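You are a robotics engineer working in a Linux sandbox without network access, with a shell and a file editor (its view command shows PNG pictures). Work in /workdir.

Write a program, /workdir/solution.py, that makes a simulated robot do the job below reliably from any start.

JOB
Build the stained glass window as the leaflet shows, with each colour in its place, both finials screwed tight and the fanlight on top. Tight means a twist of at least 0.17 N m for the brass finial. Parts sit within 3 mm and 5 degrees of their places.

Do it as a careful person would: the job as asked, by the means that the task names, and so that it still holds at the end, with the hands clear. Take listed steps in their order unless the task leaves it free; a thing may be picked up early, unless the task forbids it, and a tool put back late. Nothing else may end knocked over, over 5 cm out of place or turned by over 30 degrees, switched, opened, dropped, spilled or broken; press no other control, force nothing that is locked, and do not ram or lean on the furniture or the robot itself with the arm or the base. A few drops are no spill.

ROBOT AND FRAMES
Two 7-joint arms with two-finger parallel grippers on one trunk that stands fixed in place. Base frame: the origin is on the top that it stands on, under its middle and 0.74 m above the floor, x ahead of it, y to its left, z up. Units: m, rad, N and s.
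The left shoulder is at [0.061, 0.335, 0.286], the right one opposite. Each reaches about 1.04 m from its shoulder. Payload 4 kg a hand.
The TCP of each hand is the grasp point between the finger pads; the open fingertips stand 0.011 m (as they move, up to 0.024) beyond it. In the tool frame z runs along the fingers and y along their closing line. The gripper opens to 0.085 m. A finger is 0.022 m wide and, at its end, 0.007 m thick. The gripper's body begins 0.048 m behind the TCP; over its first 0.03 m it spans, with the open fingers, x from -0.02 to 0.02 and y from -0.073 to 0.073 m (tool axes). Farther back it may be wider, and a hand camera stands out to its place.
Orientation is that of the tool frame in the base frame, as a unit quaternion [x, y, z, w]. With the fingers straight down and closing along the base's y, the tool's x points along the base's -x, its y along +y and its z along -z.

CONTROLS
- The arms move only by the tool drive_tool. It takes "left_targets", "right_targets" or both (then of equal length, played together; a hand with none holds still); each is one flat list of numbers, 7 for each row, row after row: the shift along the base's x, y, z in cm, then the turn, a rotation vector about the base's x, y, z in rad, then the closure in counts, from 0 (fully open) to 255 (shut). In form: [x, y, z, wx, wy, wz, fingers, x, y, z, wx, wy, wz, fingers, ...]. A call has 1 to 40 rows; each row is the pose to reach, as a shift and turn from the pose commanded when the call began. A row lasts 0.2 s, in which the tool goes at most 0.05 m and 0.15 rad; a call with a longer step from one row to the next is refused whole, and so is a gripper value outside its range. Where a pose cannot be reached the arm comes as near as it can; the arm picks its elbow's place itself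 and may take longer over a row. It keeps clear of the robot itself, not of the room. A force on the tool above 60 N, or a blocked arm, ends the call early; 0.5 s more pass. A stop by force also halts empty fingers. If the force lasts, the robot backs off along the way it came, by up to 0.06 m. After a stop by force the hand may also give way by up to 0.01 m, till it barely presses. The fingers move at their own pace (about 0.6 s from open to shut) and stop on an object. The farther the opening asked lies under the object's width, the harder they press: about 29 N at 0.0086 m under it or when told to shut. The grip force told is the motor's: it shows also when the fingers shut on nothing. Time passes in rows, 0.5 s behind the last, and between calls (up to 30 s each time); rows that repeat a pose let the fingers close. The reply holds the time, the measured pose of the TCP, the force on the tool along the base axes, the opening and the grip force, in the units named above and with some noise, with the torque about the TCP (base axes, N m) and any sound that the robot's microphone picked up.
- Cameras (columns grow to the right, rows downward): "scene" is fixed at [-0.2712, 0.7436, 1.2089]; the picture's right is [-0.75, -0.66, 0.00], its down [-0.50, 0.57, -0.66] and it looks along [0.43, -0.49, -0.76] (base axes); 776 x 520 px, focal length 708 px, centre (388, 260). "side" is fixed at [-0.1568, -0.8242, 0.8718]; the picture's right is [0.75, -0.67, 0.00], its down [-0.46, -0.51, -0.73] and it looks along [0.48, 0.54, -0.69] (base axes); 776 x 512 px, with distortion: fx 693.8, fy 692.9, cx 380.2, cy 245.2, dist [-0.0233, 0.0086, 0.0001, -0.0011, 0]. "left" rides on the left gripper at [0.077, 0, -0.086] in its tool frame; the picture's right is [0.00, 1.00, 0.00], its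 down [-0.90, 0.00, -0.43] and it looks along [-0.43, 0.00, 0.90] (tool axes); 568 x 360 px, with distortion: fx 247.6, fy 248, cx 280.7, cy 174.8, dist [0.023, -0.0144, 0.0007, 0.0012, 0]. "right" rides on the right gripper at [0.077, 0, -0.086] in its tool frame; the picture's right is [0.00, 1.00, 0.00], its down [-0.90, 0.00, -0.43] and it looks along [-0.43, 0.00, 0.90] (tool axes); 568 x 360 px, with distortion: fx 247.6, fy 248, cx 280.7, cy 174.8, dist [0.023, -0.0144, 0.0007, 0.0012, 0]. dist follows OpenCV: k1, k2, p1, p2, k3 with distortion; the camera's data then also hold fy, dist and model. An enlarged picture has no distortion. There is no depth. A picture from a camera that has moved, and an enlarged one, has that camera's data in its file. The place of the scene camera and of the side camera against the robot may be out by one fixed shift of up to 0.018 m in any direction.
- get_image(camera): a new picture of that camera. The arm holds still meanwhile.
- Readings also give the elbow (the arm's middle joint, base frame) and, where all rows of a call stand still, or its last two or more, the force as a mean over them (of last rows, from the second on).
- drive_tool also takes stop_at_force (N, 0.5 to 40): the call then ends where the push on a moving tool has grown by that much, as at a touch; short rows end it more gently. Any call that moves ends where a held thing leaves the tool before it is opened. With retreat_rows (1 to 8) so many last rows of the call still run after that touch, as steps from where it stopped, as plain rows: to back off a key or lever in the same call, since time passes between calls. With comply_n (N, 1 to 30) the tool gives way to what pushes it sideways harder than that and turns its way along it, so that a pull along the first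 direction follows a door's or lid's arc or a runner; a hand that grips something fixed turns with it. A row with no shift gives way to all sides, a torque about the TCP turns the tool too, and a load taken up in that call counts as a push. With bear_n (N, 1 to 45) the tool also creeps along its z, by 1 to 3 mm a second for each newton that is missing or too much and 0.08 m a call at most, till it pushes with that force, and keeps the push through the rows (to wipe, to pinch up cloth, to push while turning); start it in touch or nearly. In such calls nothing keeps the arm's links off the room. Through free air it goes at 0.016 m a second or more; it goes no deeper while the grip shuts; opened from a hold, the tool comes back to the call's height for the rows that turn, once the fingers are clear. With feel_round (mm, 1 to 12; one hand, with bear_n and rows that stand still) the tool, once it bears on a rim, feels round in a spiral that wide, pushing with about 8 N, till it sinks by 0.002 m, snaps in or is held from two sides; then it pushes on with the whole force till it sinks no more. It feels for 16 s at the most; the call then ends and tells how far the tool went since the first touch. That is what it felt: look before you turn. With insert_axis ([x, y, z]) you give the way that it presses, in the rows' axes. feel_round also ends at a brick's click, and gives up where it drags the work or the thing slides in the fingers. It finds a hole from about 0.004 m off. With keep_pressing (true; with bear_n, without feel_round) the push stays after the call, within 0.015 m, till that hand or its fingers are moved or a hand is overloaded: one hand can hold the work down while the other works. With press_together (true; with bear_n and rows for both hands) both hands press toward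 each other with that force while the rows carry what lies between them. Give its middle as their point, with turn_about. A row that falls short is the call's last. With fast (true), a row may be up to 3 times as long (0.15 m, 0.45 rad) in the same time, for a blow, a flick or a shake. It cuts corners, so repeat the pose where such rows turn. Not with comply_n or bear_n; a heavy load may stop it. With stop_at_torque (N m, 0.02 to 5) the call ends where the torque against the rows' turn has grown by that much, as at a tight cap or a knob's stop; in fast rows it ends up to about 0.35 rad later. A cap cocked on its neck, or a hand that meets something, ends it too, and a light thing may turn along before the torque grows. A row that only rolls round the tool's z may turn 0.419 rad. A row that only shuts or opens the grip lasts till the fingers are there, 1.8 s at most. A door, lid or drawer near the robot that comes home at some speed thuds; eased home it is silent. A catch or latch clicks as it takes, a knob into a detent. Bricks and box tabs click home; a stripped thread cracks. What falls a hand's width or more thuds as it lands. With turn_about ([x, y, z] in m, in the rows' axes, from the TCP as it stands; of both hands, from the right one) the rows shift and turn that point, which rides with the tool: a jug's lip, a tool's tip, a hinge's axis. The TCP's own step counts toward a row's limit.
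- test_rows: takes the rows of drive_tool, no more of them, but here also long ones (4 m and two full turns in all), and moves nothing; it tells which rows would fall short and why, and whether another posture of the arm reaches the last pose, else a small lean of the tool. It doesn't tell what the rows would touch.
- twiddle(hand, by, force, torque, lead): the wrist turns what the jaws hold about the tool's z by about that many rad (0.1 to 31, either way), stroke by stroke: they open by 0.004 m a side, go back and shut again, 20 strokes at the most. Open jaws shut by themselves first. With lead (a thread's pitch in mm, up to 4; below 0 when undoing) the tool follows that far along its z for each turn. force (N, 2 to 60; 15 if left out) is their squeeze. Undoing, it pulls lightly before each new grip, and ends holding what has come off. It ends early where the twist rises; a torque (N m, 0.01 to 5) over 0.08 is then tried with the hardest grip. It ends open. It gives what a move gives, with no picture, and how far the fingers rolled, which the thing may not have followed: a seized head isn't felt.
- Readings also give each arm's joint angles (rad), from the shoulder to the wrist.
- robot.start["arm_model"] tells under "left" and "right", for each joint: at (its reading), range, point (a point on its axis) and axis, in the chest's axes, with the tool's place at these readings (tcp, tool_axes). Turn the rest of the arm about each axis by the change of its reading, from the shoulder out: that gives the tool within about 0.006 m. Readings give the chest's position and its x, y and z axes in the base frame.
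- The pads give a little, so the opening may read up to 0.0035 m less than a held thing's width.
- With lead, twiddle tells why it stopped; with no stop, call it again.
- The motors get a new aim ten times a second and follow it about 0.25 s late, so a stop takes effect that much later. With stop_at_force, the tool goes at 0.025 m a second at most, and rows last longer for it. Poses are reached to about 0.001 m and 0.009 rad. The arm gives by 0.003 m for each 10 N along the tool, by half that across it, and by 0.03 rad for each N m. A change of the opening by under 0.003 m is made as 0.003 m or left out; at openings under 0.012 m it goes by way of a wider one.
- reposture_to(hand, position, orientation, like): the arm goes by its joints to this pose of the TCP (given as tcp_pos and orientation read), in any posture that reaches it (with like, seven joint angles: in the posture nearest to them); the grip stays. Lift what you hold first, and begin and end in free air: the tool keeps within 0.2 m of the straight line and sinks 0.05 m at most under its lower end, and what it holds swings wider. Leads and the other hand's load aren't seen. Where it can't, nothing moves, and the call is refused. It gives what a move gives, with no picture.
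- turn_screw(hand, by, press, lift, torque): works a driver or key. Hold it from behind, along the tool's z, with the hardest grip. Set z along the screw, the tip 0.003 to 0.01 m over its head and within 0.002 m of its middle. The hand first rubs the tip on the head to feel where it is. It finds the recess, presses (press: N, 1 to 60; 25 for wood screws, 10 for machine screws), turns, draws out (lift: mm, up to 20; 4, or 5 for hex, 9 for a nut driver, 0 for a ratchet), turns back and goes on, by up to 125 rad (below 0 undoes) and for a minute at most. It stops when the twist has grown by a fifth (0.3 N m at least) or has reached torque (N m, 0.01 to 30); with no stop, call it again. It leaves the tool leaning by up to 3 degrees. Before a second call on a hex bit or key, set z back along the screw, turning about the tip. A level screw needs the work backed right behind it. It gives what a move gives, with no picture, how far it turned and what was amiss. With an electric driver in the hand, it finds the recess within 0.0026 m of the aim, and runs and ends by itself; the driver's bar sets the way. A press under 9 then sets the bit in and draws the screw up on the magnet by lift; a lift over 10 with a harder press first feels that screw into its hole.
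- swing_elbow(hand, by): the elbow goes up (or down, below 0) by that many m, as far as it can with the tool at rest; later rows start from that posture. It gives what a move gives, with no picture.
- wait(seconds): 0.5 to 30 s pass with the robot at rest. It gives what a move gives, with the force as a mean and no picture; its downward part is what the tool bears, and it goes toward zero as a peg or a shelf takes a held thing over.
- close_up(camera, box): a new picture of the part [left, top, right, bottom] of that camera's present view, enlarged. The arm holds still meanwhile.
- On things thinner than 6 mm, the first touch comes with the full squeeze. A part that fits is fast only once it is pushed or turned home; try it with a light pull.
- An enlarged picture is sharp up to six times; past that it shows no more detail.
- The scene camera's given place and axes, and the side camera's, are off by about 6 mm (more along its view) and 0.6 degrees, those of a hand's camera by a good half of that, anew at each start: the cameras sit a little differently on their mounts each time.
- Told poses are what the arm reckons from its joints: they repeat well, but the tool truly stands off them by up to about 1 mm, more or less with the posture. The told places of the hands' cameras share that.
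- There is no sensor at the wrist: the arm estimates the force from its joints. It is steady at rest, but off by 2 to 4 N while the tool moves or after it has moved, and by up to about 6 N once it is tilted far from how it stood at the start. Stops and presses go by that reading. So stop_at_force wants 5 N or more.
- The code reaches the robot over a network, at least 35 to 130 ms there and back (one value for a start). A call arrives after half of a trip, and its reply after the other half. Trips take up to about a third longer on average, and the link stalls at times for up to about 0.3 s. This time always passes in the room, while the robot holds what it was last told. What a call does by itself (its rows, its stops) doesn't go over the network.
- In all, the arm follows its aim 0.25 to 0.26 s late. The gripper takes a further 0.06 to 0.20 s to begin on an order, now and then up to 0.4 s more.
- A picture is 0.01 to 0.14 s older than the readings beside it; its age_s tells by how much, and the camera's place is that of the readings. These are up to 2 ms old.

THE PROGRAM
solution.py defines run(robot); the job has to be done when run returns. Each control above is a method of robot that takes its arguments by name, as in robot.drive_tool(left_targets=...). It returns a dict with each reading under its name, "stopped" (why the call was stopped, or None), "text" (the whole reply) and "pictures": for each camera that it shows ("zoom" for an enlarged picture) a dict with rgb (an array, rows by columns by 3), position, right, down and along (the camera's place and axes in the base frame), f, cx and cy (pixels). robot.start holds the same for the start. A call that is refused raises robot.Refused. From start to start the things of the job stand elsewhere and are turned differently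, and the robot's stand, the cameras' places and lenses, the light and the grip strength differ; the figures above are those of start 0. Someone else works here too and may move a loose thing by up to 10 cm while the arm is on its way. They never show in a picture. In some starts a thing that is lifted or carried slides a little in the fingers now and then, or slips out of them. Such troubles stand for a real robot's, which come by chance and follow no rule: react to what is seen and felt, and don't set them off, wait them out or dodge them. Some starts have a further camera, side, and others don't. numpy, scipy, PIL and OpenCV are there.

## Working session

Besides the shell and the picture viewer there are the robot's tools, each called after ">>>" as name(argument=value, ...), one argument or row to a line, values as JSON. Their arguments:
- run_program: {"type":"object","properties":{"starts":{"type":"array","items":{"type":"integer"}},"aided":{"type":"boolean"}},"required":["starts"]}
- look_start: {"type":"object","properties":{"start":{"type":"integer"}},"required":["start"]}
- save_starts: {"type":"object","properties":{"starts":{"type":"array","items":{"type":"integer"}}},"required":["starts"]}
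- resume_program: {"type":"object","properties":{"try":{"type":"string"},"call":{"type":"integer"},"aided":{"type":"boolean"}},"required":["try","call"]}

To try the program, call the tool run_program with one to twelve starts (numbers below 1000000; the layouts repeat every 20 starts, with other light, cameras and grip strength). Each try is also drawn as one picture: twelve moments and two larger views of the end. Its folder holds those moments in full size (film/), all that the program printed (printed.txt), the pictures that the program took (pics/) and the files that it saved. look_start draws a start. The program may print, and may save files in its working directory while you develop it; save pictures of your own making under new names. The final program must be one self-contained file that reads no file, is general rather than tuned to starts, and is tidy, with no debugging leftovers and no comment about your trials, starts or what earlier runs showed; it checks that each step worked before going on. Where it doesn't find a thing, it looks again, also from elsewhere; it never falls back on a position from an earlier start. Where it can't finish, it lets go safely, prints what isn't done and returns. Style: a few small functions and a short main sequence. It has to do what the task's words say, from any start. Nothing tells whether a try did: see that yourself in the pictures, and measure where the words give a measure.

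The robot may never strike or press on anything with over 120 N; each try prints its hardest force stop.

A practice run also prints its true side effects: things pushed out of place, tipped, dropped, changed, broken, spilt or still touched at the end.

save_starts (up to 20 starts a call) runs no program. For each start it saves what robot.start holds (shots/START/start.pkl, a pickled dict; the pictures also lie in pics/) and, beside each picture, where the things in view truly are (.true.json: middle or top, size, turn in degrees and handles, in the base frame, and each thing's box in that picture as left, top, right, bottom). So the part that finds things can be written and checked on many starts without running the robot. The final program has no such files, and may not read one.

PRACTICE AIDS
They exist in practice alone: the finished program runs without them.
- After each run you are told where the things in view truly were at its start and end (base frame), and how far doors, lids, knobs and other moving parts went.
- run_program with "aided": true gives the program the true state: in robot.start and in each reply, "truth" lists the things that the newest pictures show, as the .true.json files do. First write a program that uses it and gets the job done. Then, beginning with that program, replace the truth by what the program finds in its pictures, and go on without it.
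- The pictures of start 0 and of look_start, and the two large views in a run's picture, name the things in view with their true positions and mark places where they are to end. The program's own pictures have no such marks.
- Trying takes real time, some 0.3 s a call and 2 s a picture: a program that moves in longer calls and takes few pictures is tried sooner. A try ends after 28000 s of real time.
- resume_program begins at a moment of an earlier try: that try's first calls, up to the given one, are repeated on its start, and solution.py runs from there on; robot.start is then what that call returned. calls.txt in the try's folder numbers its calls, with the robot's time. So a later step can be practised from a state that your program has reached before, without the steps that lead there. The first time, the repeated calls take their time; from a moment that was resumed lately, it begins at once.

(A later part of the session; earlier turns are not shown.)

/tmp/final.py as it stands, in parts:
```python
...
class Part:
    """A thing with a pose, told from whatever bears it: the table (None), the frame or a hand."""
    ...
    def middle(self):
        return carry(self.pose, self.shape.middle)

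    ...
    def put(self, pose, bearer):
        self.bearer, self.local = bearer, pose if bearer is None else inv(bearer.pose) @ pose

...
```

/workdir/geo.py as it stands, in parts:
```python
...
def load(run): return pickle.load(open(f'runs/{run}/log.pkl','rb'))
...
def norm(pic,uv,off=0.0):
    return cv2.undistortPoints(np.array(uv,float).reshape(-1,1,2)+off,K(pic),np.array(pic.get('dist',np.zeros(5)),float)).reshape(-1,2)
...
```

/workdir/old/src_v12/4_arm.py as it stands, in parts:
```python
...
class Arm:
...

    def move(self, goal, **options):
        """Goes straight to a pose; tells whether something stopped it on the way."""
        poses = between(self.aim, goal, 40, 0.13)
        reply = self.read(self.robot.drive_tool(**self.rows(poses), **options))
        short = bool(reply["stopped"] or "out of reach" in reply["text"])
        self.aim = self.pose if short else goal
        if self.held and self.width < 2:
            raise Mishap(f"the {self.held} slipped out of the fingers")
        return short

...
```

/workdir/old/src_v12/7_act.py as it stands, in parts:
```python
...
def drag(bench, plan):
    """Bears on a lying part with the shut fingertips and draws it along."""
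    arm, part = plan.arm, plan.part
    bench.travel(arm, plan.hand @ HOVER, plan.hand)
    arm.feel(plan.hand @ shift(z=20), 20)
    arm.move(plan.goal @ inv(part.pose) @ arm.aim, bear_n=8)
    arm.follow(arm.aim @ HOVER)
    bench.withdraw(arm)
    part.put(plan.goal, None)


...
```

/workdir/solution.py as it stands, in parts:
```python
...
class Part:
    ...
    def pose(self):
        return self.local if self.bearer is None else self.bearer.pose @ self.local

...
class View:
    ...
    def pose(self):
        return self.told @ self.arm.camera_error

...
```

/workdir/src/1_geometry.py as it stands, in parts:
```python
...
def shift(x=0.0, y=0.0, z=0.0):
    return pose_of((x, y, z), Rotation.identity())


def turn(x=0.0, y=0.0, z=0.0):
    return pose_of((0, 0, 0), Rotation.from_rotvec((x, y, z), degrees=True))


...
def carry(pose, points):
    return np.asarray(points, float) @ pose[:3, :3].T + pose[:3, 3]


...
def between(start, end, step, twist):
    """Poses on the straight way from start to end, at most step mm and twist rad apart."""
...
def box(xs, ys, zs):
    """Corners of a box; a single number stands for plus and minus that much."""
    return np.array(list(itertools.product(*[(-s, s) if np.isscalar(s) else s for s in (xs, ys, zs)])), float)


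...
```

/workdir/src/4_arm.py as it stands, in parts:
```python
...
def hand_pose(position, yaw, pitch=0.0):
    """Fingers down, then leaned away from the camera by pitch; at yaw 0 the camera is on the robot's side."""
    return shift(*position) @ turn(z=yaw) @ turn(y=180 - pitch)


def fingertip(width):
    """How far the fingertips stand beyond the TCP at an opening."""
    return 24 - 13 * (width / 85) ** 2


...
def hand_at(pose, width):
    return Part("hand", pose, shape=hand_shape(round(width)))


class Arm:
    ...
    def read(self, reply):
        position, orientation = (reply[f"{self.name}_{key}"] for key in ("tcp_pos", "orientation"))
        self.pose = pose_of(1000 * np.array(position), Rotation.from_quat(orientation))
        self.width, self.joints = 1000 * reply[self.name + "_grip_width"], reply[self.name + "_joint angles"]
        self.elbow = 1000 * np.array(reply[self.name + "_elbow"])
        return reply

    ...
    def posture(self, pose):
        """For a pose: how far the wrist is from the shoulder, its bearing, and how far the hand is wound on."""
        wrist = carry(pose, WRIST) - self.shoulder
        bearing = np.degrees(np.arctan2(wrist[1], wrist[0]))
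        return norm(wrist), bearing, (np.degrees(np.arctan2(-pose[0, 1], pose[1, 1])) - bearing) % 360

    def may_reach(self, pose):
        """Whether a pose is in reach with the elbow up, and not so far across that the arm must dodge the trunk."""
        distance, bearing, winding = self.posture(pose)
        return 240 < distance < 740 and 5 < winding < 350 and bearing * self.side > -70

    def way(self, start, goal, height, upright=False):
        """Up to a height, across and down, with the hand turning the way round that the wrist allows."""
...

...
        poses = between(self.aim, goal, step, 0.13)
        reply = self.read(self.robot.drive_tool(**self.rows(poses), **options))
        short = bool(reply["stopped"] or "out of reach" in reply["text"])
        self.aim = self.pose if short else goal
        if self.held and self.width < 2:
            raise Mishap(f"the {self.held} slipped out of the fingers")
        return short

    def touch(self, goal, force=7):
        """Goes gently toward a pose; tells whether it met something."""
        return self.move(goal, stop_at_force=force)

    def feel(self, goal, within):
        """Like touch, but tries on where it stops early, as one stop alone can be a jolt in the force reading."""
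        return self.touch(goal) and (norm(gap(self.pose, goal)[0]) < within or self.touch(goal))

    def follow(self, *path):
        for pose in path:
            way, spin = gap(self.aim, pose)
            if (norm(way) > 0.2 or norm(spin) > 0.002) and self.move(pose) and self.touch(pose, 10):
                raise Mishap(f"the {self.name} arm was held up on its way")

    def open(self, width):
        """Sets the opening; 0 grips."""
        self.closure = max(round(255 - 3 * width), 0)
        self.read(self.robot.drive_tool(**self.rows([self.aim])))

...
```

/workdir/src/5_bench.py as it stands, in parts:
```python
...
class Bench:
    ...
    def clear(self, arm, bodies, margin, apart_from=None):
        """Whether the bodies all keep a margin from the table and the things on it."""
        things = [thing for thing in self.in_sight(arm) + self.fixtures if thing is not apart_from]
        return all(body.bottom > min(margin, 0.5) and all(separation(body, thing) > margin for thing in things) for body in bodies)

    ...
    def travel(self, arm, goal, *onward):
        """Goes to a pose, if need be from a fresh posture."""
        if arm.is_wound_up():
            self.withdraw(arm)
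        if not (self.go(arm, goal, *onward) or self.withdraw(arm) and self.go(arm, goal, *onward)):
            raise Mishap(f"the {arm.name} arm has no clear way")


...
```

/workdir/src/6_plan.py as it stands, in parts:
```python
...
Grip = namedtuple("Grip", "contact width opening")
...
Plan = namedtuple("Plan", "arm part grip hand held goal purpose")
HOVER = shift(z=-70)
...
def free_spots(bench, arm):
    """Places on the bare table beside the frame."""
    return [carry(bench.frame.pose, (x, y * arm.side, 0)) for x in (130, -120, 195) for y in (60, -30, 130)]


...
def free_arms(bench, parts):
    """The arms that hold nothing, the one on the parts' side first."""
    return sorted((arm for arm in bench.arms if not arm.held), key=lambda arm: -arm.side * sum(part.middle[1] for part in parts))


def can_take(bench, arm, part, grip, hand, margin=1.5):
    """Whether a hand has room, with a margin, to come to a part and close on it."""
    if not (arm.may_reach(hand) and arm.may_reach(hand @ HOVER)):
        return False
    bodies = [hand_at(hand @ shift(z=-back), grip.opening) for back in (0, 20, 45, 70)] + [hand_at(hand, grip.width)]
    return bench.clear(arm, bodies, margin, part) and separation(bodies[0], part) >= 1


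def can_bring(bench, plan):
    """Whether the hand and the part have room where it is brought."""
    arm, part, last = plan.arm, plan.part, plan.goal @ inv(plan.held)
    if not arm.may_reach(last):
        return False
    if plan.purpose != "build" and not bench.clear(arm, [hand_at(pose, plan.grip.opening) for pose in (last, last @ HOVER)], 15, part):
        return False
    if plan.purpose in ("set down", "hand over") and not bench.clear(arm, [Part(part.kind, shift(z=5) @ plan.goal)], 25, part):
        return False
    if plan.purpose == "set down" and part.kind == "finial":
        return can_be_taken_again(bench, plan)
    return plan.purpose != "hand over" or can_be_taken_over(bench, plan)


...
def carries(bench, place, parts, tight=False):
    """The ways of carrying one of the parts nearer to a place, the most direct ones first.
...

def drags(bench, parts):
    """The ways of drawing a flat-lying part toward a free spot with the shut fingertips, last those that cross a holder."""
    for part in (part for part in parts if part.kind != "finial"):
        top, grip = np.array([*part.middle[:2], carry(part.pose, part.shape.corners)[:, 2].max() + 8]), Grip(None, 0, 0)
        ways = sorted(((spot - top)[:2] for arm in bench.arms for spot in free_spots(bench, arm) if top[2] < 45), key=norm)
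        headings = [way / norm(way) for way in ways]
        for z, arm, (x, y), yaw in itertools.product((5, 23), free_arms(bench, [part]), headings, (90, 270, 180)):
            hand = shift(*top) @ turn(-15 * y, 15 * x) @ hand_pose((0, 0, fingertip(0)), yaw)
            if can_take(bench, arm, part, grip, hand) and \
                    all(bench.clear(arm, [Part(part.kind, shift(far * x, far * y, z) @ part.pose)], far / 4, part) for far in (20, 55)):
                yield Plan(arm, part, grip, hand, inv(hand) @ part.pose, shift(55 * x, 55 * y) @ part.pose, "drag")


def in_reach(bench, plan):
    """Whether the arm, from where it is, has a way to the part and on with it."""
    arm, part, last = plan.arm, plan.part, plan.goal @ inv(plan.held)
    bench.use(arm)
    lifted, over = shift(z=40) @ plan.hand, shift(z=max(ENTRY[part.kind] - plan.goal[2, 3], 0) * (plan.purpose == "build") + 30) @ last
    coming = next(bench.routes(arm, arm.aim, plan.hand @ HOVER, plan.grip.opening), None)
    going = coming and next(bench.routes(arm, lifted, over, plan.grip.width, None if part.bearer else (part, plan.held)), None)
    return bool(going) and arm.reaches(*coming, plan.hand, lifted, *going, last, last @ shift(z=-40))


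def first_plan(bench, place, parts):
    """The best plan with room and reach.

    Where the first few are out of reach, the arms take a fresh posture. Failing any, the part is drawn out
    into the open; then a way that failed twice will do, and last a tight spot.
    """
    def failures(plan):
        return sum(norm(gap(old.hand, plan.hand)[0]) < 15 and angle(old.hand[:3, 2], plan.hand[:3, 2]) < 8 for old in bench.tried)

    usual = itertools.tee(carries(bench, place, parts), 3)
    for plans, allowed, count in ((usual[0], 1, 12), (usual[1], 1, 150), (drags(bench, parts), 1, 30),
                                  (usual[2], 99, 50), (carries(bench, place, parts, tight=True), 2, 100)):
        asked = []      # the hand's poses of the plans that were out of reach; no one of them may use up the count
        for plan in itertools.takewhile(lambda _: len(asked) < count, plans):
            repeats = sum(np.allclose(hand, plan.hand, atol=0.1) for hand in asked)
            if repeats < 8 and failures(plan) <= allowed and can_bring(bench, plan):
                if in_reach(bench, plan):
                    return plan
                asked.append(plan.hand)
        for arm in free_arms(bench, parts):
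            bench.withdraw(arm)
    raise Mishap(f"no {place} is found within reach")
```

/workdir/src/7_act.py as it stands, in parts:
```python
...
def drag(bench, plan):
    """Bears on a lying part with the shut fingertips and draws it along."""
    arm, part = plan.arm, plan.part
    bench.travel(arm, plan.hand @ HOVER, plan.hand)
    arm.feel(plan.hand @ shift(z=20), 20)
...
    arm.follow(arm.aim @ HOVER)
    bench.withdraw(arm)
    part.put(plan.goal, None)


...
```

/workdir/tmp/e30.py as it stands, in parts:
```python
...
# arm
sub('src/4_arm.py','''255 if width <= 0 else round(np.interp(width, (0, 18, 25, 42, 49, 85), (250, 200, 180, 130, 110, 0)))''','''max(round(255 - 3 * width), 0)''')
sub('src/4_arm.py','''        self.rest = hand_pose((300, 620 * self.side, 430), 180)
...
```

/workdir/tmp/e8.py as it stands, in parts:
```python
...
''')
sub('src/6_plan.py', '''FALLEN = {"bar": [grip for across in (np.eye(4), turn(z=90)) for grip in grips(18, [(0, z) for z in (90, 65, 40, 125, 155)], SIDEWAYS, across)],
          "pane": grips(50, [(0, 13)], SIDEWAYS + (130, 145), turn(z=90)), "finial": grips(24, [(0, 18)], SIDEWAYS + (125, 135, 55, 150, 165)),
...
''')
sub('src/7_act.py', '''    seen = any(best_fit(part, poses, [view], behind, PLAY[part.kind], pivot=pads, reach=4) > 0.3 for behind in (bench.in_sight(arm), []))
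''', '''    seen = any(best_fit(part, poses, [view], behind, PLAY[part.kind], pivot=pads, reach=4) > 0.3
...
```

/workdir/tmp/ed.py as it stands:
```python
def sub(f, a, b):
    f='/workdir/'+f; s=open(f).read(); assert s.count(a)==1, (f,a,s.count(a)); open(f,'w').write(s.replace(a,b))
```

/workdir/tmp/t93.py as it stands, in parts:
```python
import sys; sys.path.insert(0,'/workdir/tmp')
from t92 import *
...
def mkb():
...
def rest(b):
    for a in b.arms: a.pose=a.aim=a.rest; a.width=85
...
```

```bash
cd /workdir && PYTHONPATH=tmp python3 - <<'E'
from ed import sub
sub('src/4_arm.py','''    def move(self, goal, **options):
        """Goes straight to a pose; tells whether something stopped it on the way."""
        poses = between(self.aim, goal, 40, 0.13)
''','''    def move(self, goal, step=40, **options):
        """Goes straight to a pose, by so many mm a row; tells whether something stopped it on the way."""
        poses = between(self.aim, goal, step, 0.13)
''')
sub('src/7_act.py','''    arm.move(plan.goal @ inv(part.pose) @ arm.aim, bear_n=8)
''','''    arm.move(plan.goal @ inv(part.pose) @ arm.aim, step=4, bear_n=12)      # slowly, or the fingertips skid
''')
E
diff -r src old/src_v12; ./mk '{"*":dict(built=10,limit=6,skip=("rail","finial","fanlight","pane"),panes=8)}'; cat sm
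```

```text
diff -r src/4_arm.py old/src_v12/4_arm.py
97,99c97,99
<     def move(self, goal, step=40, **options):
<         """Goes straight to a pose, by so many mm a row; tells whether something stopped it on the way."""
<         poses = between(self.aim, goal, step, 0.13)
---
>     def move(self, goal, **options):
>         """Goes straight to a pose; tells whether something stopped it on the way."""
>         poses = between(self.aim, goal, 40, 0.13)
diff -r src/7_act.py old/src_v12/7_act.py
148c148
<     arm.move(plan.goal @ inv(part.pose) @ arm.aim, step=4, bear_n=12)      # slowly, or the fingertips skid
---
>     arm.move(plan.goal @ inv(part.pose) @ arm.aim, bear_n=8)
#!/usr/bin/env python3
# sm RUN [context]: compact summary of runs
import sys,glob,re
n=int(sys.argv[2]) if len(sys.argv)>2 else 2
for d in sorted(glob.glob(f'/workdir/runs/{sys.argv[1]}*'),key=lambda d:(d.split('_')[0],int(d.split('start')[-1].split('_')[0]))):
    L=[l.rstrip() for l in open(d+'/printed.txt') if l.strip()]
    said={};seq=[];out=[];last=0;keep=[]
    for l in L:
        m=re.match(r'#(\d+) t=(\d+) +(.*)',l)
        if not m:
            if l.startswith(('real','peak')): seq.append(l.replace('peak MB','MB')); continue
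            if l.startswith('The window'): seq.append('BUILT'); continue
            said[l]=said.get(l,0)+1
            if said[l]>2: keep=[]; seq.append('!'); continue
            out+=['      '+k[:175] for k in keep[-n:] if n]+['   !! '+l[:200]]; keep=[]; seq.append('!'); continue
        c,t,s=int(m[1]),m[2],m[3]
        if not re.match(r'frame q|unreachable|posture|drive_tool stopped in row \d+ \(\w+ hand\): the force|twiddle  ',s): keep.append(re.sub(' +',' ',l))
        if s.startswith('held q'):
            last=c; v=[float(x) for x in re.search(r'\[(.*?)\]',s)[1].split()]
            if abs(v[2])>4: seq.append('s%.0f'%-v[2])
        if s.startswith('sounded'): last=c; seq.append('snd'+re.search(r'\[(.*?)\]',s)[1].split()[2])
        if s.startswith('pick '): kind=re.search('bar|pane|rail|finial|fanlight',s)[0][:2]; seq+=[kind+':'+p for p in('set down','hand over') if p in s]
        if s.startswith('in '): k=(c-last-2)//3; seq.append(kind+(str(k) if k>0 else ''))
        if s.startswith('NOT IN'): seq.append(kind+'X')
    print(d.split('/')[-1],'t='+t,' '.join(seq)); 
    for o in out: print(o)
```

>>> resume_program(
  try="043_start127",
  call=581,
)

```text
start 127: the program ran to its end; ended at 1004 s after 141 calls; force stops 0; side effects: or pane10 is still touched; picture: runs/045_start127/film.png
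truly, at the start (base frame, m): orosi window frame middle [0.28, 0.02, 0.103], turned -90.0 degrees; grooved bar middle [0.29, 0.37, 0.102], turned -90.0 degrees; grooved bar middle [0.29, 0.31, 0.102], turned -90.0 degrees; grooved bar middle [0.29, 0.25, 0.102], turned -90.0 degrees; red pane middle [0.316, -0.423, 0.033], turned -90.0 degrees; blue pane middle [0.317, -0.503, 0.033], turned -90.0 degrees; blue pane middle [0.392, -0.502, 0.033], turned -90.0 degrees; red pane middle [0.391, -0.342, 0.033], turned -90.0 degrees; yellow pane middle [0.241, -0.343, 0.033], turned -90.0 degrees; green pane middle [0.166, -0.424, 0.033], turned -90.0 degrees; green pane middle [0.241, -0.423, 0.033], turned -90.0 degrees; yellow pane middle [0.391, -0.422, 0.033], turned -90.0 degrees; blue pane middle [0.316, -0.343, 0.033], turned -90.0 degrees; red pane middle [0.165, -0.344, 0.033], turned -90.0 degrees; red pane middle [0.242, -0.503, 0.033], turned -90.0 degrees; blue pane middle [0.167, -0.504, 0.033], turned -90.0 degrees
truly, at the end (base frame, m): orosi window frame middle [0.28, 0.02, 0.103], turned -90.0 degrees; grooved bar middle [0.28, 0.02, 0.1], turned -90.0 degrees; grooved bar middle [0.28, 0.081, 0.1], turned -90.0 degrees; grooved bar middle [0.28, -0.042, 0.1], turned -90.0 degrees; red pane middle [0.317, -0.422, 0.033], turned -90.0 degrees; blue pane middle [0.318, -0.502, 0.033], turned -90.0 degrees; blue pane middle [0.28, -0.011, 0.055], turned -90.0 degrees; red pane middle [0.281, 0.111, 0.055], turned -90.0 degrees; yellow pane middle [0.285, -0.223, 0.043], turned 46.0 degrees; green pane middle [0.28, 0.051, 0.105], turned -90.0 degrees; green pane middle [0.281, -0.012, 0.105], turned -90.0 degrees; yellow pane middle [0.28, -0.072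, 0.105], turned -90.0 degrees; blue pane middle [0.28, 0.051, 0.055], turned -90.0 degrees; red pane middle [0.166, -0.344, 0.033], turned -89.0 degrees; red pane middle [0.28, -0.072, 0.055], turned -90.0 degrees; blue pane middle [0.167, -0.504, 0.033], turned -90.0 degrees
```

```bash
cd /workdir; grep -v '^$' runs/045_start127/printed.txt | cut -c1-220 | tail -50
```

```text
#77 t=859 calibrated left 0.71 [ 0.47  4.    3.03 -0.12 -0.13 -0.5 ] [280.52  20.62   0.12   0.01   0.02   0.01]
#90 t=891 calibrated right 0.67 [-2.32  0.1  -1.65 -0.25  0.03  0.35] [279.58  20.2    0.25   0.04   0.04  -0.06]
#90 t=891 survey: frame [279.58  20.2   -0.06] leaflet [ 441.07 -410.91    0.36] 9 loose of 9 pic 27
#90 t=891      rail [348. 350.  23.] up [-0.39  0.02  0.92] 0.81 
#90 t=891      fanlight [396. 311.  51.] up [-0. -0.  1.] 0.87 
#90 t=891      yellow pane [ 251. -254.    4.] up [-0.72  0.69  0.01] 0.93 
#90 t=891      finial [224. 262.  20.] up [-0.99  0.1  -0.08] 0.81 
#90 t=891      finial [220. 369.  19.] up [ 0.79 -0.61  0.02] 0.71 
#90 t=891 ==== place yellow pane [90.75 80.  ]
#98 t=931     posture swing_elbow right [-0.98 -0.5  -1.06  2.05 -0.25  1.56 -1.52] [ -63.1 -164.1  652.9] -> [-0.4  -0.2  -0.88  2.05 -0.08  1.47 -2.01] [ -22.9 -303.9  698.1] tcp moved [0.5 0.4 0.4]
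#98 t=931     swing_elbow  ['right hand out of reach, approached as far as the arm can: row 1']
#103 t=936     posture swing_elbow right [-0.13  0.62 -0.75  1.97  0.52  1.04 -2.49] [ 297.9 -368.9  630.9] -> [ 0.22  0.5  -0.24  1.98  0.23  0.94 -2.17] [ 256.1 -293.   655.9] tcp moved [-0.2  0.2  0.8]
#103 t=936     swing_elbow  ['right hand out of reach, approached as far as the arm can: row 1']
#107 t=938 inspected yellow pane q 0.94 moved [ 0.5 -0.9  0.1] turned 178 2 up [ 0.72 -0.69  0.01]  pics 28 30 3
#107 t=938    last view 0.94
#110 t=953 drag right yellow pane [ 251. -255.    4.] -> [ 292. -218.    4.]
#115 t=963     drive_tool stopped in row 3 (right hand): the force on the tool changed by as muc []
#119 t=980 ==== place yellow pane [90.75 80.  ]
#132 t=992 inspected yellow pane q 0.95 moved [-6.5 -6.2 -0.2] turned 90 1 up [0.7  0.72 0.01]  pics 31 33 3
#132 t=992    last view 0.63
#133 t=992 pick right yellow pane [ 285. -224.    3.] hand over approach [-0.  0. -1.] cam [ 0.72 -0.7  -0.01] goal [430.  -7. 173.]
#138 t=1001     drive_tool stopped in row 1 (right hand): the force on the tool changed by as muc []
#141 t=1004 picked w=50.0 off plan [-0.83  0.   -0.1 ]
Traceback (most recent call last):
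  File "solution.py", line 1525, in run
    try: build(Spy(robot))
         ~~~~~^^^^^^^^^^^^
  File "solution.py", line 1421, in build
    advance(bench, bench.open_places[0])
    ~~~~~~~^^^^^^^^^^^^^^^^^^^^^^^^^^^^^
  File "solution.py", line 1571, in advance
    _advance2(bench, place)
    ~~~~~~~~~^^^^^^^^^^^^^^
  File "solution.py", line 1553, in advance
    _advance(bench, place)
    ~~~~~~~~^^^^^^^^^^^^^^
  File "solution.py", line 1477, in g
    try: r = f(*a, **k)
             ~^^^^^^^^^
  File "solution.py", line 1380, in advance
    elif pick(bench, plan, 40):
         ~~~~^^^^^^^^^^^^^^^^^
  File "solution.py", line 1593, in pick
    if not RNG: RNG.append(np.random.default_rng(int(bench.arms[0].robot.start["pictures"]["left"]["rgb"].sum())))
                                                     ~~~~~~~~~~~~~~~~~~~~~~~~~~~~~~~~~~~~~^^^^^^^^
KeyError: 'left'
real 342
peak MB 294 cpu 153
```

```bash
cd /workdir && sed -i 's/int(bench.arms\[0\].robot.start\["pictures"\]\["left"\]\["rgb"\].sum())/int(1e4 * abs(plan.hand[:3, 3]).sum())/' exp/mix.py && python3 - <<'E'
import glob,json
for d in sorted(glob.glob('/workdir/shots/*'),key=lambda d:int(d.split('/')[-1])):
    n=int(d.split('/')[-1])
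    if n>19: continue
    T={}
    for f in glob.glob(d+'/**/*.true.json',recursive=True):
        j=json.load(open(f)); j=j if isinstance(j,list) else j.get('things',j)
        for t in j:
            c=t.get('centre') or t.get('middle') or t.get('top'); T[(t['name'],round(c[0],3),round(c[1],3))]=c
    P=[c for k,c in T.items() if 'pane' in k[0]]; F=[c for k,c in T.items() if 'frame' in k[0]]
    print(n,F[0][:2] if F else None,min(p[0] for p in P),max(p[0] for p in P),min(p[1] for p in P),max(p[1] for p in P))
E
cat > tmp/t94.py <<'E'
import sys; sys.path.insert(0,'/workdir/tmp')
from t93 import *
rng=np.random.default_rng(1)
for k in range(40):
    b=mkb(); rest(b)
    x,y,yaw=rng.uniform(130,310),rng.uniform(-540,-160),rng.uniform(0,90)
    z=3.1 if y>-275 else 21.1
    p=Part('pane',shift(x,y,z)@turn(z=yaw)@turn(y=90)@shift(z=-25),None,'yellow')
    if not b.clear(b.arms[1],[Part('pane',shift(z=1)@p.pose)],0.3): continue
    b.loose.append(p); out=[]; t=time.time()
    b.arms[0].may_reach=lambda pose,a=b.arms[0]: Arm.may_reach(a,pose) and a.posture(pose)[1]>-62
    try:
        for _ in range(8):
            pl=first_plan(b,b.open_places[0],[p]); b.tried.append(pl); out.append(pl.arm.name[0]+':'+pl.purpose)
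            if pl.purpose!='drag': break
            p.put(shift(*0.82*(pl.goal-p.pose)[:3,3])@p.pose,None); out[-1]+='(%.0f,%.0f)'%tuple(p.middle[:2])
    except Mishap as e: out.append('NONE')
    print('%.0f %.0f %.0f yaw %.0f'%(x,y,z,yaw),' '.join(out),'%.0fs'%(time.time()-t),flush=True)
E
(nice ./py tmp/t94.py > tmp/t94.out 2>&1 &) ; sleep 200; cat tmp/t94.out
```

```text
0 [0.391, 0.028] 0.254 0.48 -0.5 -0.34
1 [0.38, -0.03] 0.255 0.48 -0.55 -0.39
2 [0.393, 0.028] 0.255 0.48 -0.5 -0.34
3 [0.38, 0.02] 0.254 0.48 -0.5 -0.34
4 [0.391, 0.025] 0.254 0.48 -0.5 -0.34
5 [0.38, 0.02] 0.254 0.48 -0.5 -0.34
6 [0.38, 0.02] 0.255 0.48 -0.5 -0.34
7 [0.28, 0.02] 0.165 0.392 -0.504 -0.342
8 [0.391, 0.026] 0.254 0.48 -0.5 -0.34
9 [0.38, 0.02] 0.254 0.48 -0.5 -0.34
10 [0.385, 0.019] 0.254 0.48 -0.5 -0.34
11 [0.387, 0.02] 0.254 0.48 -0.5 -0.34
12 [0.38, 0.02] 0.254 0.48 -0.5 -0.34
13 [0.33, 0.02] 0.204 0.43 -0.5 -0.34
14 [0.38, 0.02] 0.254 0.48 -0.5 -0.34
15 [0.38, 0.02] 0.255 0.48 -0.5 -0.34
16 [0.38, 0.02] 0.253 0.482 -0.501 -0.336
17 [0.38, 0.02] 0.254 0.48 -0.5 -0.34
18 [0.394, 0.025] 0.254 0.48 -0.5 -0.34
19 [0.38, 0.02] 0.267 0.493 -0.502 -0.342
222 -179 3 yaw 13 NONE 7s
279 -385 21 yaw 49 r:hand over 7s
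135 -254 3 yaw 48 NONE 6s
189 -240 3 yaw 27 r:drag(228,-217) r:drag(270,-199) r:hand over 8s
212 -489 21 yaw 36 NONE 6s
167 -440 21 yaw 68 NONE 6s
303 -265 3 yaw 49 r:hand over 2s
223 -496 21 yaw 56 r:hand over 2s
270 -307 21 yaw 83 r:drag(296,-270) r:hand over 6s
141 -296 21 yaw 77 NONE 5s
237 -441 21 yaw 76 NONE 5s
222 -346 21 yaw 68 NONE 4s
157 -229 3 yaw 61 NONE 4s
272 -467 21 yaw 72 r:hand over 1s
285 -207 3 yaw 42 r:hand over 1s
260 -222 3 yaw 25 r:hand over 1s
291 -379 21 yaw 53 r:hand over 4s
134 -284 21 yaw 83 NONE 4s
279 -204 3 yaw 59 r:hand over 1s
174 -248 3 yaw 19 NONE 4s
280 -516 21 yaw 74 r:hand over 4s
254 -472 21 yaw 36 r:hand over 4s
131 -440 21 yaw 38 NONE 4s
261 -292 21 yaw 39 r:drag(289,-257) r:hand over 3s
286 -300 21 yaw 73 r:hand over 1s
143 -442 21 yaw 69 NONE 4s
256 -491 21 yaw 34 r:hand over 5s
206 -287 21 yaw 41 r:drag(234,-253) r:drag(269,-224) r:hand over 5s
```

```bash
cd /workdir && cp old/src_v12/4_arm.py src/4_arm.py && cp old/src_v12/7_act.py src/7_act.py && PYTHONPATH=tmp python3 - <<'E'
from ed import sub
s=open('src/6_plan.py').read()
a=s.index('def drags('); b=s.index('def in_reach(')
s=s[:a]+'''def pressing(spot, lean, yaw):
    """The pose of a shut hand that leans toward (x, y) by so many degrees, with the lowest edge of its tips at a spot."""
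    hand = turn(-lean[1], lean[0]) @ hand_pose((0, 0, 0), yaw)
    tips = carry(hand, box(11, 7, (fingertip(0),)))
    return shift(*spot - tips[tips[:, 2] < tips[:, 2].min() + 1].mean(0)) @ hand


def drags(bench, parts):
    """The ways of drawing a flat-lying part into the open with the shut fingertips, last those that cross a holder.

    Close to a shoulder, the hand has to lean away from it.
    """
    for part in (part for part in parts if part.kind != "finial"):
        top, grip = np.array([*part.middle[:2], carry(part.pose, part.shape.corners)[:, 2].max() + 3]), Grip(None, 0, 0)
        ways = sorted(((spot - top)[:2] for arm in bench.arms for spot in free_spots(bench, arm)), key=norm)
        ways = [(1, 0), (2, 1), (2, -1)] * int(top[0] < 260 and abs(top[1]) > 160) + ways
        for z, heading in itertools.product((5, 23), (np.array(way) / norm(way) for way in ways if top[2] < 40)):
            if not all(bench.clear(bench.arms[0], [Part(part.kind, shift(*far * heading, z) @ part.pose)], far / 5, part) for far in (20, 55)):
                continue
            for arm, lean, yaw in itertools.product(free_arms(bench, [part]), (15, 25, 40), (90, 270, 180)):
                toward = heading if lean == 15 else (top - arm.shoulder)[:2]
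                hand = pressing(top, lean * toward / norm(toward), yaw)
                if can_take(bench, arm, part, grip, hand):
                    yield Plan(arm, part, grip, hand, inv(hand) @ part.pose, shift(*55 * heading) @ part.pose, "drag")


'''+s[b:]
open('src/6_plan.py','w').write(s)
sub('src/6_plan.py','''    if plan.purpose != "build" and not bench.clear(arm, [hand_at(pose, plan.grip.opening) for pose in (last, last @ HOVER)], 15, part):
        return False
''','''    hands = [hand_at(pose, plan.grip.opening) for pose in (last, last @ HOVER)]
    if plan.purpose != "build" and not bench.clear(arm, hands, 5 if plan.purpose == "drag" else 15, part):
        return False
''')
sub('src/7_act.py','''    """Bears on a lying part with the shut fingertips and draws it along."""
    arm, part = plan.arm, plan.part
    bench.travel(arm, plan.hand @ HOVER, plan.hand)
    arm.feel(plan.hand @ shift(z=20), 20)
    arm.move(plan.goal @ inv(part.pose) @ arm.aim, bear_n=8)
    arm.follow(arm.aim @ HOVER)
''','''    """Bears on a lying part with the shut fingertips and draws it along, slowly, as they would skid otherwise."""
    arm, part = plan.arm, plan.part
    arm.open(0)
    bench.travel(arm, plan.hand @ HOVER, plan.hand)
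    arm.follow(shift(z=12) @ plan.hand)
    arm.feel(shift(z=-18) @ plan.hand, 19)
    arm.follow(shift(z=-2.5) @ arm.aim)
    arm.touch(plan.goal @ inv(part.pose) @ arm.aim, 25)
    arm.follow(shift(z=12) @ arm.aim, arm.aim @ HOVER)
''')
E
pkill -f t94.py; time timeout 500 ./py tmp/t94.py
```

```text
222 -179 3 yaw 13 r:drag(262,-199) r:hand over 5s
279 -385 21 yaw 49 r:drag(261,-343) r:drag(243,-302) r:drag(225,-260) r:drag(270,-260) r:hand over 15s
135 -254 3 yaw 48 r:drag(180,-254) r:drag(220,-233) r:drag(265,-233) r:hand over 12s
189 -240 3 yaw 27 r:drag(234,-240) r:drag(280,-240) r:hand over 9s
212 -489 21 yaw 36 r:drag(252,-469) r:drag(241,-425) r:drag(229,-382) r:drag(270,-361) r:drag(252,-320) r:drag(274,-281) r:drag(249,-243) r:drag(294,-243) 24s
167 -440 21 yaw 68 r:drag(212,-440) r:drag(252,-420) r:drag(239,-377) r:drag(280,-357) r:drag(260,-316) r:drag(276,-274) r:hand over 18s
303 -265 3 yaw 49 r:hand over 1s
223 -496 21 yaw 56 r:hand over 1s
270 -307 21 yaw 83 r:drag(248,-268) r:drag(288,-248) r:hand over 5s
141 -296 21 yaw 77 r:drag(146,-251) r:drag(191,-251) r:drag(236,-251) r:drag(281,-251) r:hand over 9s
237 -441 21 yaw 76 r:drag(226,-397) r:drag(267,-377) r:drag(250,-335) r:drag(295,-335) r:drag(316,-295) r:hand over 14s
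222 -346 21 yaw 68 r:drag(267,-346) r:drag(248,-305) r:drag(230,-264) r:drag(270,-244) r:hand over 15s
157 -229 3 yaw 61 r:drag(202,-229) r:drag(247,-229) r:drag(292,-229) r:hand over 11s
272 -467 21 yaw 72 r:hand over 2s
285 -207 3 yaw 42 r:hand over 2s
260 -222 3 yaw 25 r:hand over 2s
291 -379 21 yaw 53 r:drag(309,-338) r:hand over 5s
134 -284 21 yaw 83 r:drag(175,-264) r:drag(220,-264) r:drag(265,-264) r:drag(240,-227) r:drag(285,-227) r:hand over 18s
279 -204 3 yaw 59 r:hand over 2s
174 -248 3 yaw 19 r:drag(219,-248) r:drag(264,-248) r:drag(237,-212) r:drag(282,-212) r:hand over 14s
280 -516 21 yaw 74 r:drag(267,-473) r:hand over 5s
254 -472 21 yaw 36 r:drag(243,-429) r:drag(232,-385) r:drag(272,-365) r:drag(254,-323) r:drag(274,-283) r:drag(249,-245) r:drag(294,-245) r:hand over 25s
131 -440 21 yaw 38 r:drag(171,-420) r:drag(216,-420) r:drag(240,-382) r:drag(281,-362) r:drag(261,-321) r:drag(278,-279) r:hand over 21s
261 -292 21 yaw 39 r:drag(239,-252) r:drag(284,-252) r:hand over 8s
286 -300 21 yaw 73 r:hand over 2s
143 -442 21 yaw 69 r:drag(188,-442) r:drag(233,-442) r:drag(224,-398) r:drag(264,-378) r:drag(248,-336) r:drag(293,-336) r:drag(313,-296) r:hand over 25s
256 -491 21 yaw 34 r:drag(245,-447) r:drag(234,-404) r:drag(223,-360) r:drag(268,-360) r:drag(250,-319) r:drag(272,-279) r:drag(247,-242) r:drag(292,-242) 26s
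206 -287 21 yaw 41 r:drag(194,-244) r:drag(240,-244) r:drag(285,-244) r:hand over 11s
real	5m8.458s
user	5m8.228s
sys	0m0.124s
```

```bash
cd /workdir && cp old/src_v12/6_plan.py src/6_plan.py && PYTHONPATH=tmp python3 - <<'E'
from ed import sub
s=open('src/6_plan.py').read()
a=s.index('def drags('); b=s.index('def in_reach(')
s=s[:a]+'''def pressing(spot, lean, yaw):
    """The pose of a shut hand that leans toward (x, y) by so many degrees, with the lowest edge of its tips at a spot."""
    hand = turn(-lean[1], lean[0]) @ hand_pose((0, 0, 0), yaw)
    tips = carry(hand, box(11, 7, (fingertip(0),)))
    return shift(*spot - tips[tips[:, 2] < tips[:, 2].min() + 1].mean(0)) @ hand


def headings(bench, part):
    """The directions in which a part gets into the open: the clear ones, the narrow ones, and last those over a holder."""
    x, y, _ = part.middle
    ways = sorted(((spot - part.middle)[:2] for arm in bench.arms for spot in free_spots(bench, arm)), key=norm)
    if x < 300 and abs(y) > 160:      # close to a shoulder
        ways = np.array([(1, 0), (2, -1), (1, -1), (2, 1), (0, -1)]) * (1, np.sign(y))
    for (z, spread), way in itertools.product(((5, 0.25), (5, 0), (23, 0.25)), (way / norm(way) for way in ways)):
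        if all(bench.clear(bench.arms[0], [Part(part.kind, shift(*far * way, z) @ part.pose)], far * spread, part) for far in (20, 55)):
            yield way


def drags(bench, parts, tight=False):
    """The ways of drawing a flat-lying part into the open with the shut fingertips.

    In a tight spot the hand may come close to other things, and lean far from its shoulder.
    """
    for part in (part for part in parts if part.kind != "finial"):
        top, grip = np.array([*part.middle[:2], carry(part.pose, part.shape.corners)[:, 2].max() + 4]), Grip(None, 0, 0)
        for way in headings(bench, part) if top[2] < 41 else ():
            for arm, lean, yaw in itertools.product(free_arms(bench, [part]), (15, 25, 40)[:1 + 2 * tight], (90, 270, 180)):
                toward = way if lean == 15 else (top - arm.shoulder)[:2]
                hand, along = pressing(top, lean * toward / norm(toward), yaw), shift(*55 * way)
                ends = [hand_at(pose, 0) for pose in (along @ hand, along @ hand @ HOVER)]
                if can_take(bench, arm, part, grip, hand) and bench.clear(arm, ends, 5 if tight else 14, part):
                    yield Plan(arm, part, grip, hand, inv(hand) @ part.pose, along @ part.pose, "drag")


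'''+s[b:]
open('src/6_plan.py','w').write(s)
sub('src/6_plan.py','''    if plan.purpose != "build" and not bench.clear(arm, [hand_at(pose, plan.grip.opening) for pose in (last, last @ HOVER)], 15, part):
        return False
    if plan.purpose in ("set down", "hand over") and not bench.clear(arm, [Part(part.kind, shift(z=5) @ plan.goal)], 25, part):
        return False
''','''    if plan.purpose in ("build", "drag"):
        return True
    if not (bench.clear(arm, [hand_at(pose, plan.grip.opening) for pose in (last, last @ HOVER)], 15, part)
            and bench.clear(arm, [Part(part.kind, shift(z=5) @ plan.goal)], 25, part)):
        return False
''')
sub('src/6_plan.py','''(drags(bench, parts), 1, 30),
                                  (usual[2], 99, 50), (carries(bench, place, parts, tight=True), 2, 100)):''','''(drags(bench, parts), 1, 30), (usual[2], 99, 50),
                                  (carries(bench, place, parts, tight=True), 2, 100), (drags(bench, parts, tight=True), 2, 50)):''')
E
sed -i 's/z=3.1 if y>-275 else 21.1/z=3.1 if y>-275 else 21.1\n    if k%3==0 and y<-290: x,z,yaw=rng.choice([203,278]),10.5,0/' tmp/t94.py
time timeout 280 ./py tmp/t94.py
```

```text
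222 -179 3 yaw 13 r:drag(262,-199) r:hand over 5s
279 -385 21 yaw 49 r:hand over 6s
135 -254 3 yaw 48 r:drag(180,-254) r:drag(220,-233) r:drag(265,-233) r:hand over 16s
189 -240 3 yaw 27 r:drag(234,-240) r:drag(280,-240) r:hand over 8s
212 -489 21 yaw 36 r:drag(257,-489) r:hand over 9s
203 -440 10 yaw 0 r:drag(203,-395) r:drag(203,-350) r:drag(203,-305) r:drag(203,-260) r:drag(248,-260) r:drag(293,-260) r:hand over 28s
260 -334 21 yaw 25 r:drag(306,-334) r:hand over 9s
159 -171 3 yaw 46 r:drag(159,-126) r:hand over 6s
240 -191 3 yaw 4 r:hand over 2s
203 -365 10 yaw 0 r:drag(203,-320) r:drag(203,-275) r:drag(243,-255) r:drag(288,-255) r:hand over 17s
245 -216 3 yaw 53 r:drag(291,-216) r:hand over 4s
177 -221 3 yaw 46 r:drag(222,-221) r:drag(267,-221) r:hand over 9s
222 -254 3 yaw 13 r:drag(267,-254) r:drag(312,-254) r:hand over 6s
278 -280 21 yaw 71 r:hand over 1s
164 -235 3 yaw 17 r:drag(210,-235) r:drag(255,-235) r:drag(300,-235) r:hand over 12s
145 -215 3 yaw 78 r:drag(185,-235) r:drag(230,-235) r:drag(275,-235) r:hand over 16s
288 -361 21 yaw 25 r:hand over 5s
278 -433 10 yaw 0 r:hand over 1s
217 -200 3 yaw 38 r:drag(262,-200) r:hand over 3s
278 -531 10 yaw 0 r:hand over 1s
295 -226 3 yaw 80 r:hand over 1s
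249 -447 21 yaw 69 r:drag(249,-402) r:drag(281,-370) r:hand over 9s
168 -224 3 yaw 6 r:drag(213,-224) r:drag(258,-224) r:hand over 7s
187 -277 21 yaw 16 r:drag(227,-257) r:drag(272,-257) r:hand over 7s
278 -538 10 yaw 0 r:hand over 1s
261 -292 21 yaw 39 r:drag(292,-260) r:hand over 3s
203 -300 10 yaw 0 r:drag(203,-255) r:drag(248,-255) r:drag(293,-255) r:hand over 12s
203 -442 10 yaw 0 r:drag(203,-397) r:drag(203,-352) r:drag(203,-307) r:drag(203,-262) r:drag(248,-262) r:drag(293,-262) r:hand over 32s
250 -367 21 yaw 53 r:drag(282,-335) r:drag(282,-290) r:hand over 7s
281 -264 3 yaw 33 r:hand over 1s
real	4m3.748s
user	4m3.614s
sys	0m0.073s
```

```bash
cd /workdir && ./mk '{"*":dict(built=10,limit=8,skip=("rail","finial","fanlight","pane"),panes=8)}' && cat >> solution.py <<'E'

_main = run
def run(robot):
    arm = Arm(robot, "right"); arm.closure = 255; home = arm.aim
    hand = pressing(np.array([251, -255, 10.2]), 32 * np.array([0.93, 0.37]), 90)
    arm.follow(hand @ HOVER, shift(z=12) @ hand); arm.feel(shift(z=-18) @ hand, 19); arm.follow(shift(z=-2.5) @ arm.aim)
    print("stopped", arm.touch(shift(-115, 10, 0) @ arm.aim, 25), arm.pose[:3, 3], arm.joints)
    arm.follow(shift(z=12) @ arm.aim, arm.aim @ HOVER, home)
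    _main(robot)
E
python3 -m py_compile solution.py
```

```text
(no output)
```

>>> resume_program(
  try="043_start127",
  call=581,
)

```text
start 127: the program ran to its end; ended at 1537 s after 586 calls; force stops 0; side effects: none; picture: runs/046_start127/film.png
truly, at the start (base frame, m): orosi window frame middle [0.28, 0.02, 0.103], turned -90.0 degrees; grooved bar middle [0.29, 0.37, 0.102], turned -90.0 degrees; grooved bar middle [0.29, 0.31, 0.102], turned -90.0 degrees; grooved bar middle [0.29, 0.25, 0.102], turned -90.0 degrees; red pane middle [0.316, -0.423, 0.033], turned -90.0 degrees; blue pane middle [0.317, -0.503, 0.033], turned -90.0 degrees; blue pane middle [0.392, -0.502, 0.033], turned -90.0 degrees; red pane middle [0.391, -0.342, 0.033], turned -90.0 degrees; yellow pane middle [0.241, -0.343, 0.033], turned -90.0 degrees; green pane middle [0.166, -0.424, 0.033], turned -90.0 degrees; green pane middle [0.241, -0.423, 0.033], turned -90.0 degrees; yellow pane middle [0.391, -0.422, 0.033], turned -90.0 degrees; blue pane middle [0.316, -0.343, 0.033], turned -90.0 degrees; red pane middle [0.165, -0.344, 0.033], turned -90.0 degrees; red pane middle [0.242, -0.503, 0.033], turned -90.0 degrees; blue pane middle [0.167, -0.504, 0.033], turned -90.0 degrees
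truly, at the end (base frame, m): orosi window frame middle [0.28, 0.02, 0.103], turned -90.0 degrees; grooved bar middle [0.28, 0.019, 0.1], turned -90.0 degrees; grooved bar middle [0.28, 0.08, 0.1], turned -90.0 degrees; grooved bar middle [0.28, -0.042, 0.1], turned -90.0 degrees; red pane middle [0.317, -0.422, 0.033], turned -90.0 degrees; blue pane middle [0.318, -0.502, 0.033], turned -90.0 degrees; blue pane middle [0.28, -0.011, 0.055], turned -90.0 degrees; red pane middle [0.281, 0.111, 0.055], turned -90.0 degrees; yellow pane middle [0.279, 0.111, 0.105], turned -90.0 degrees; green pane middle [0.28, 0.049, 0.105], turned -90.0 degrees; green pane middle [0.281, -0.012, 0.105], turned -90.0 degrees; yellow pane middle [0.28, -0.072, 0.105], turned -90.0 degrees; blue pane middle [0.28, 0.05, 0.055], turned -90.0 degrees; red pane middle [0.166, -0.344, 0.033], turned -89.0 degrees; red pane middle [0.28, -0.072, 0.055], turned -90.0 degrees; blue pane middle [0.167, -0.504, 0.033], turned -90.0 degrees
```

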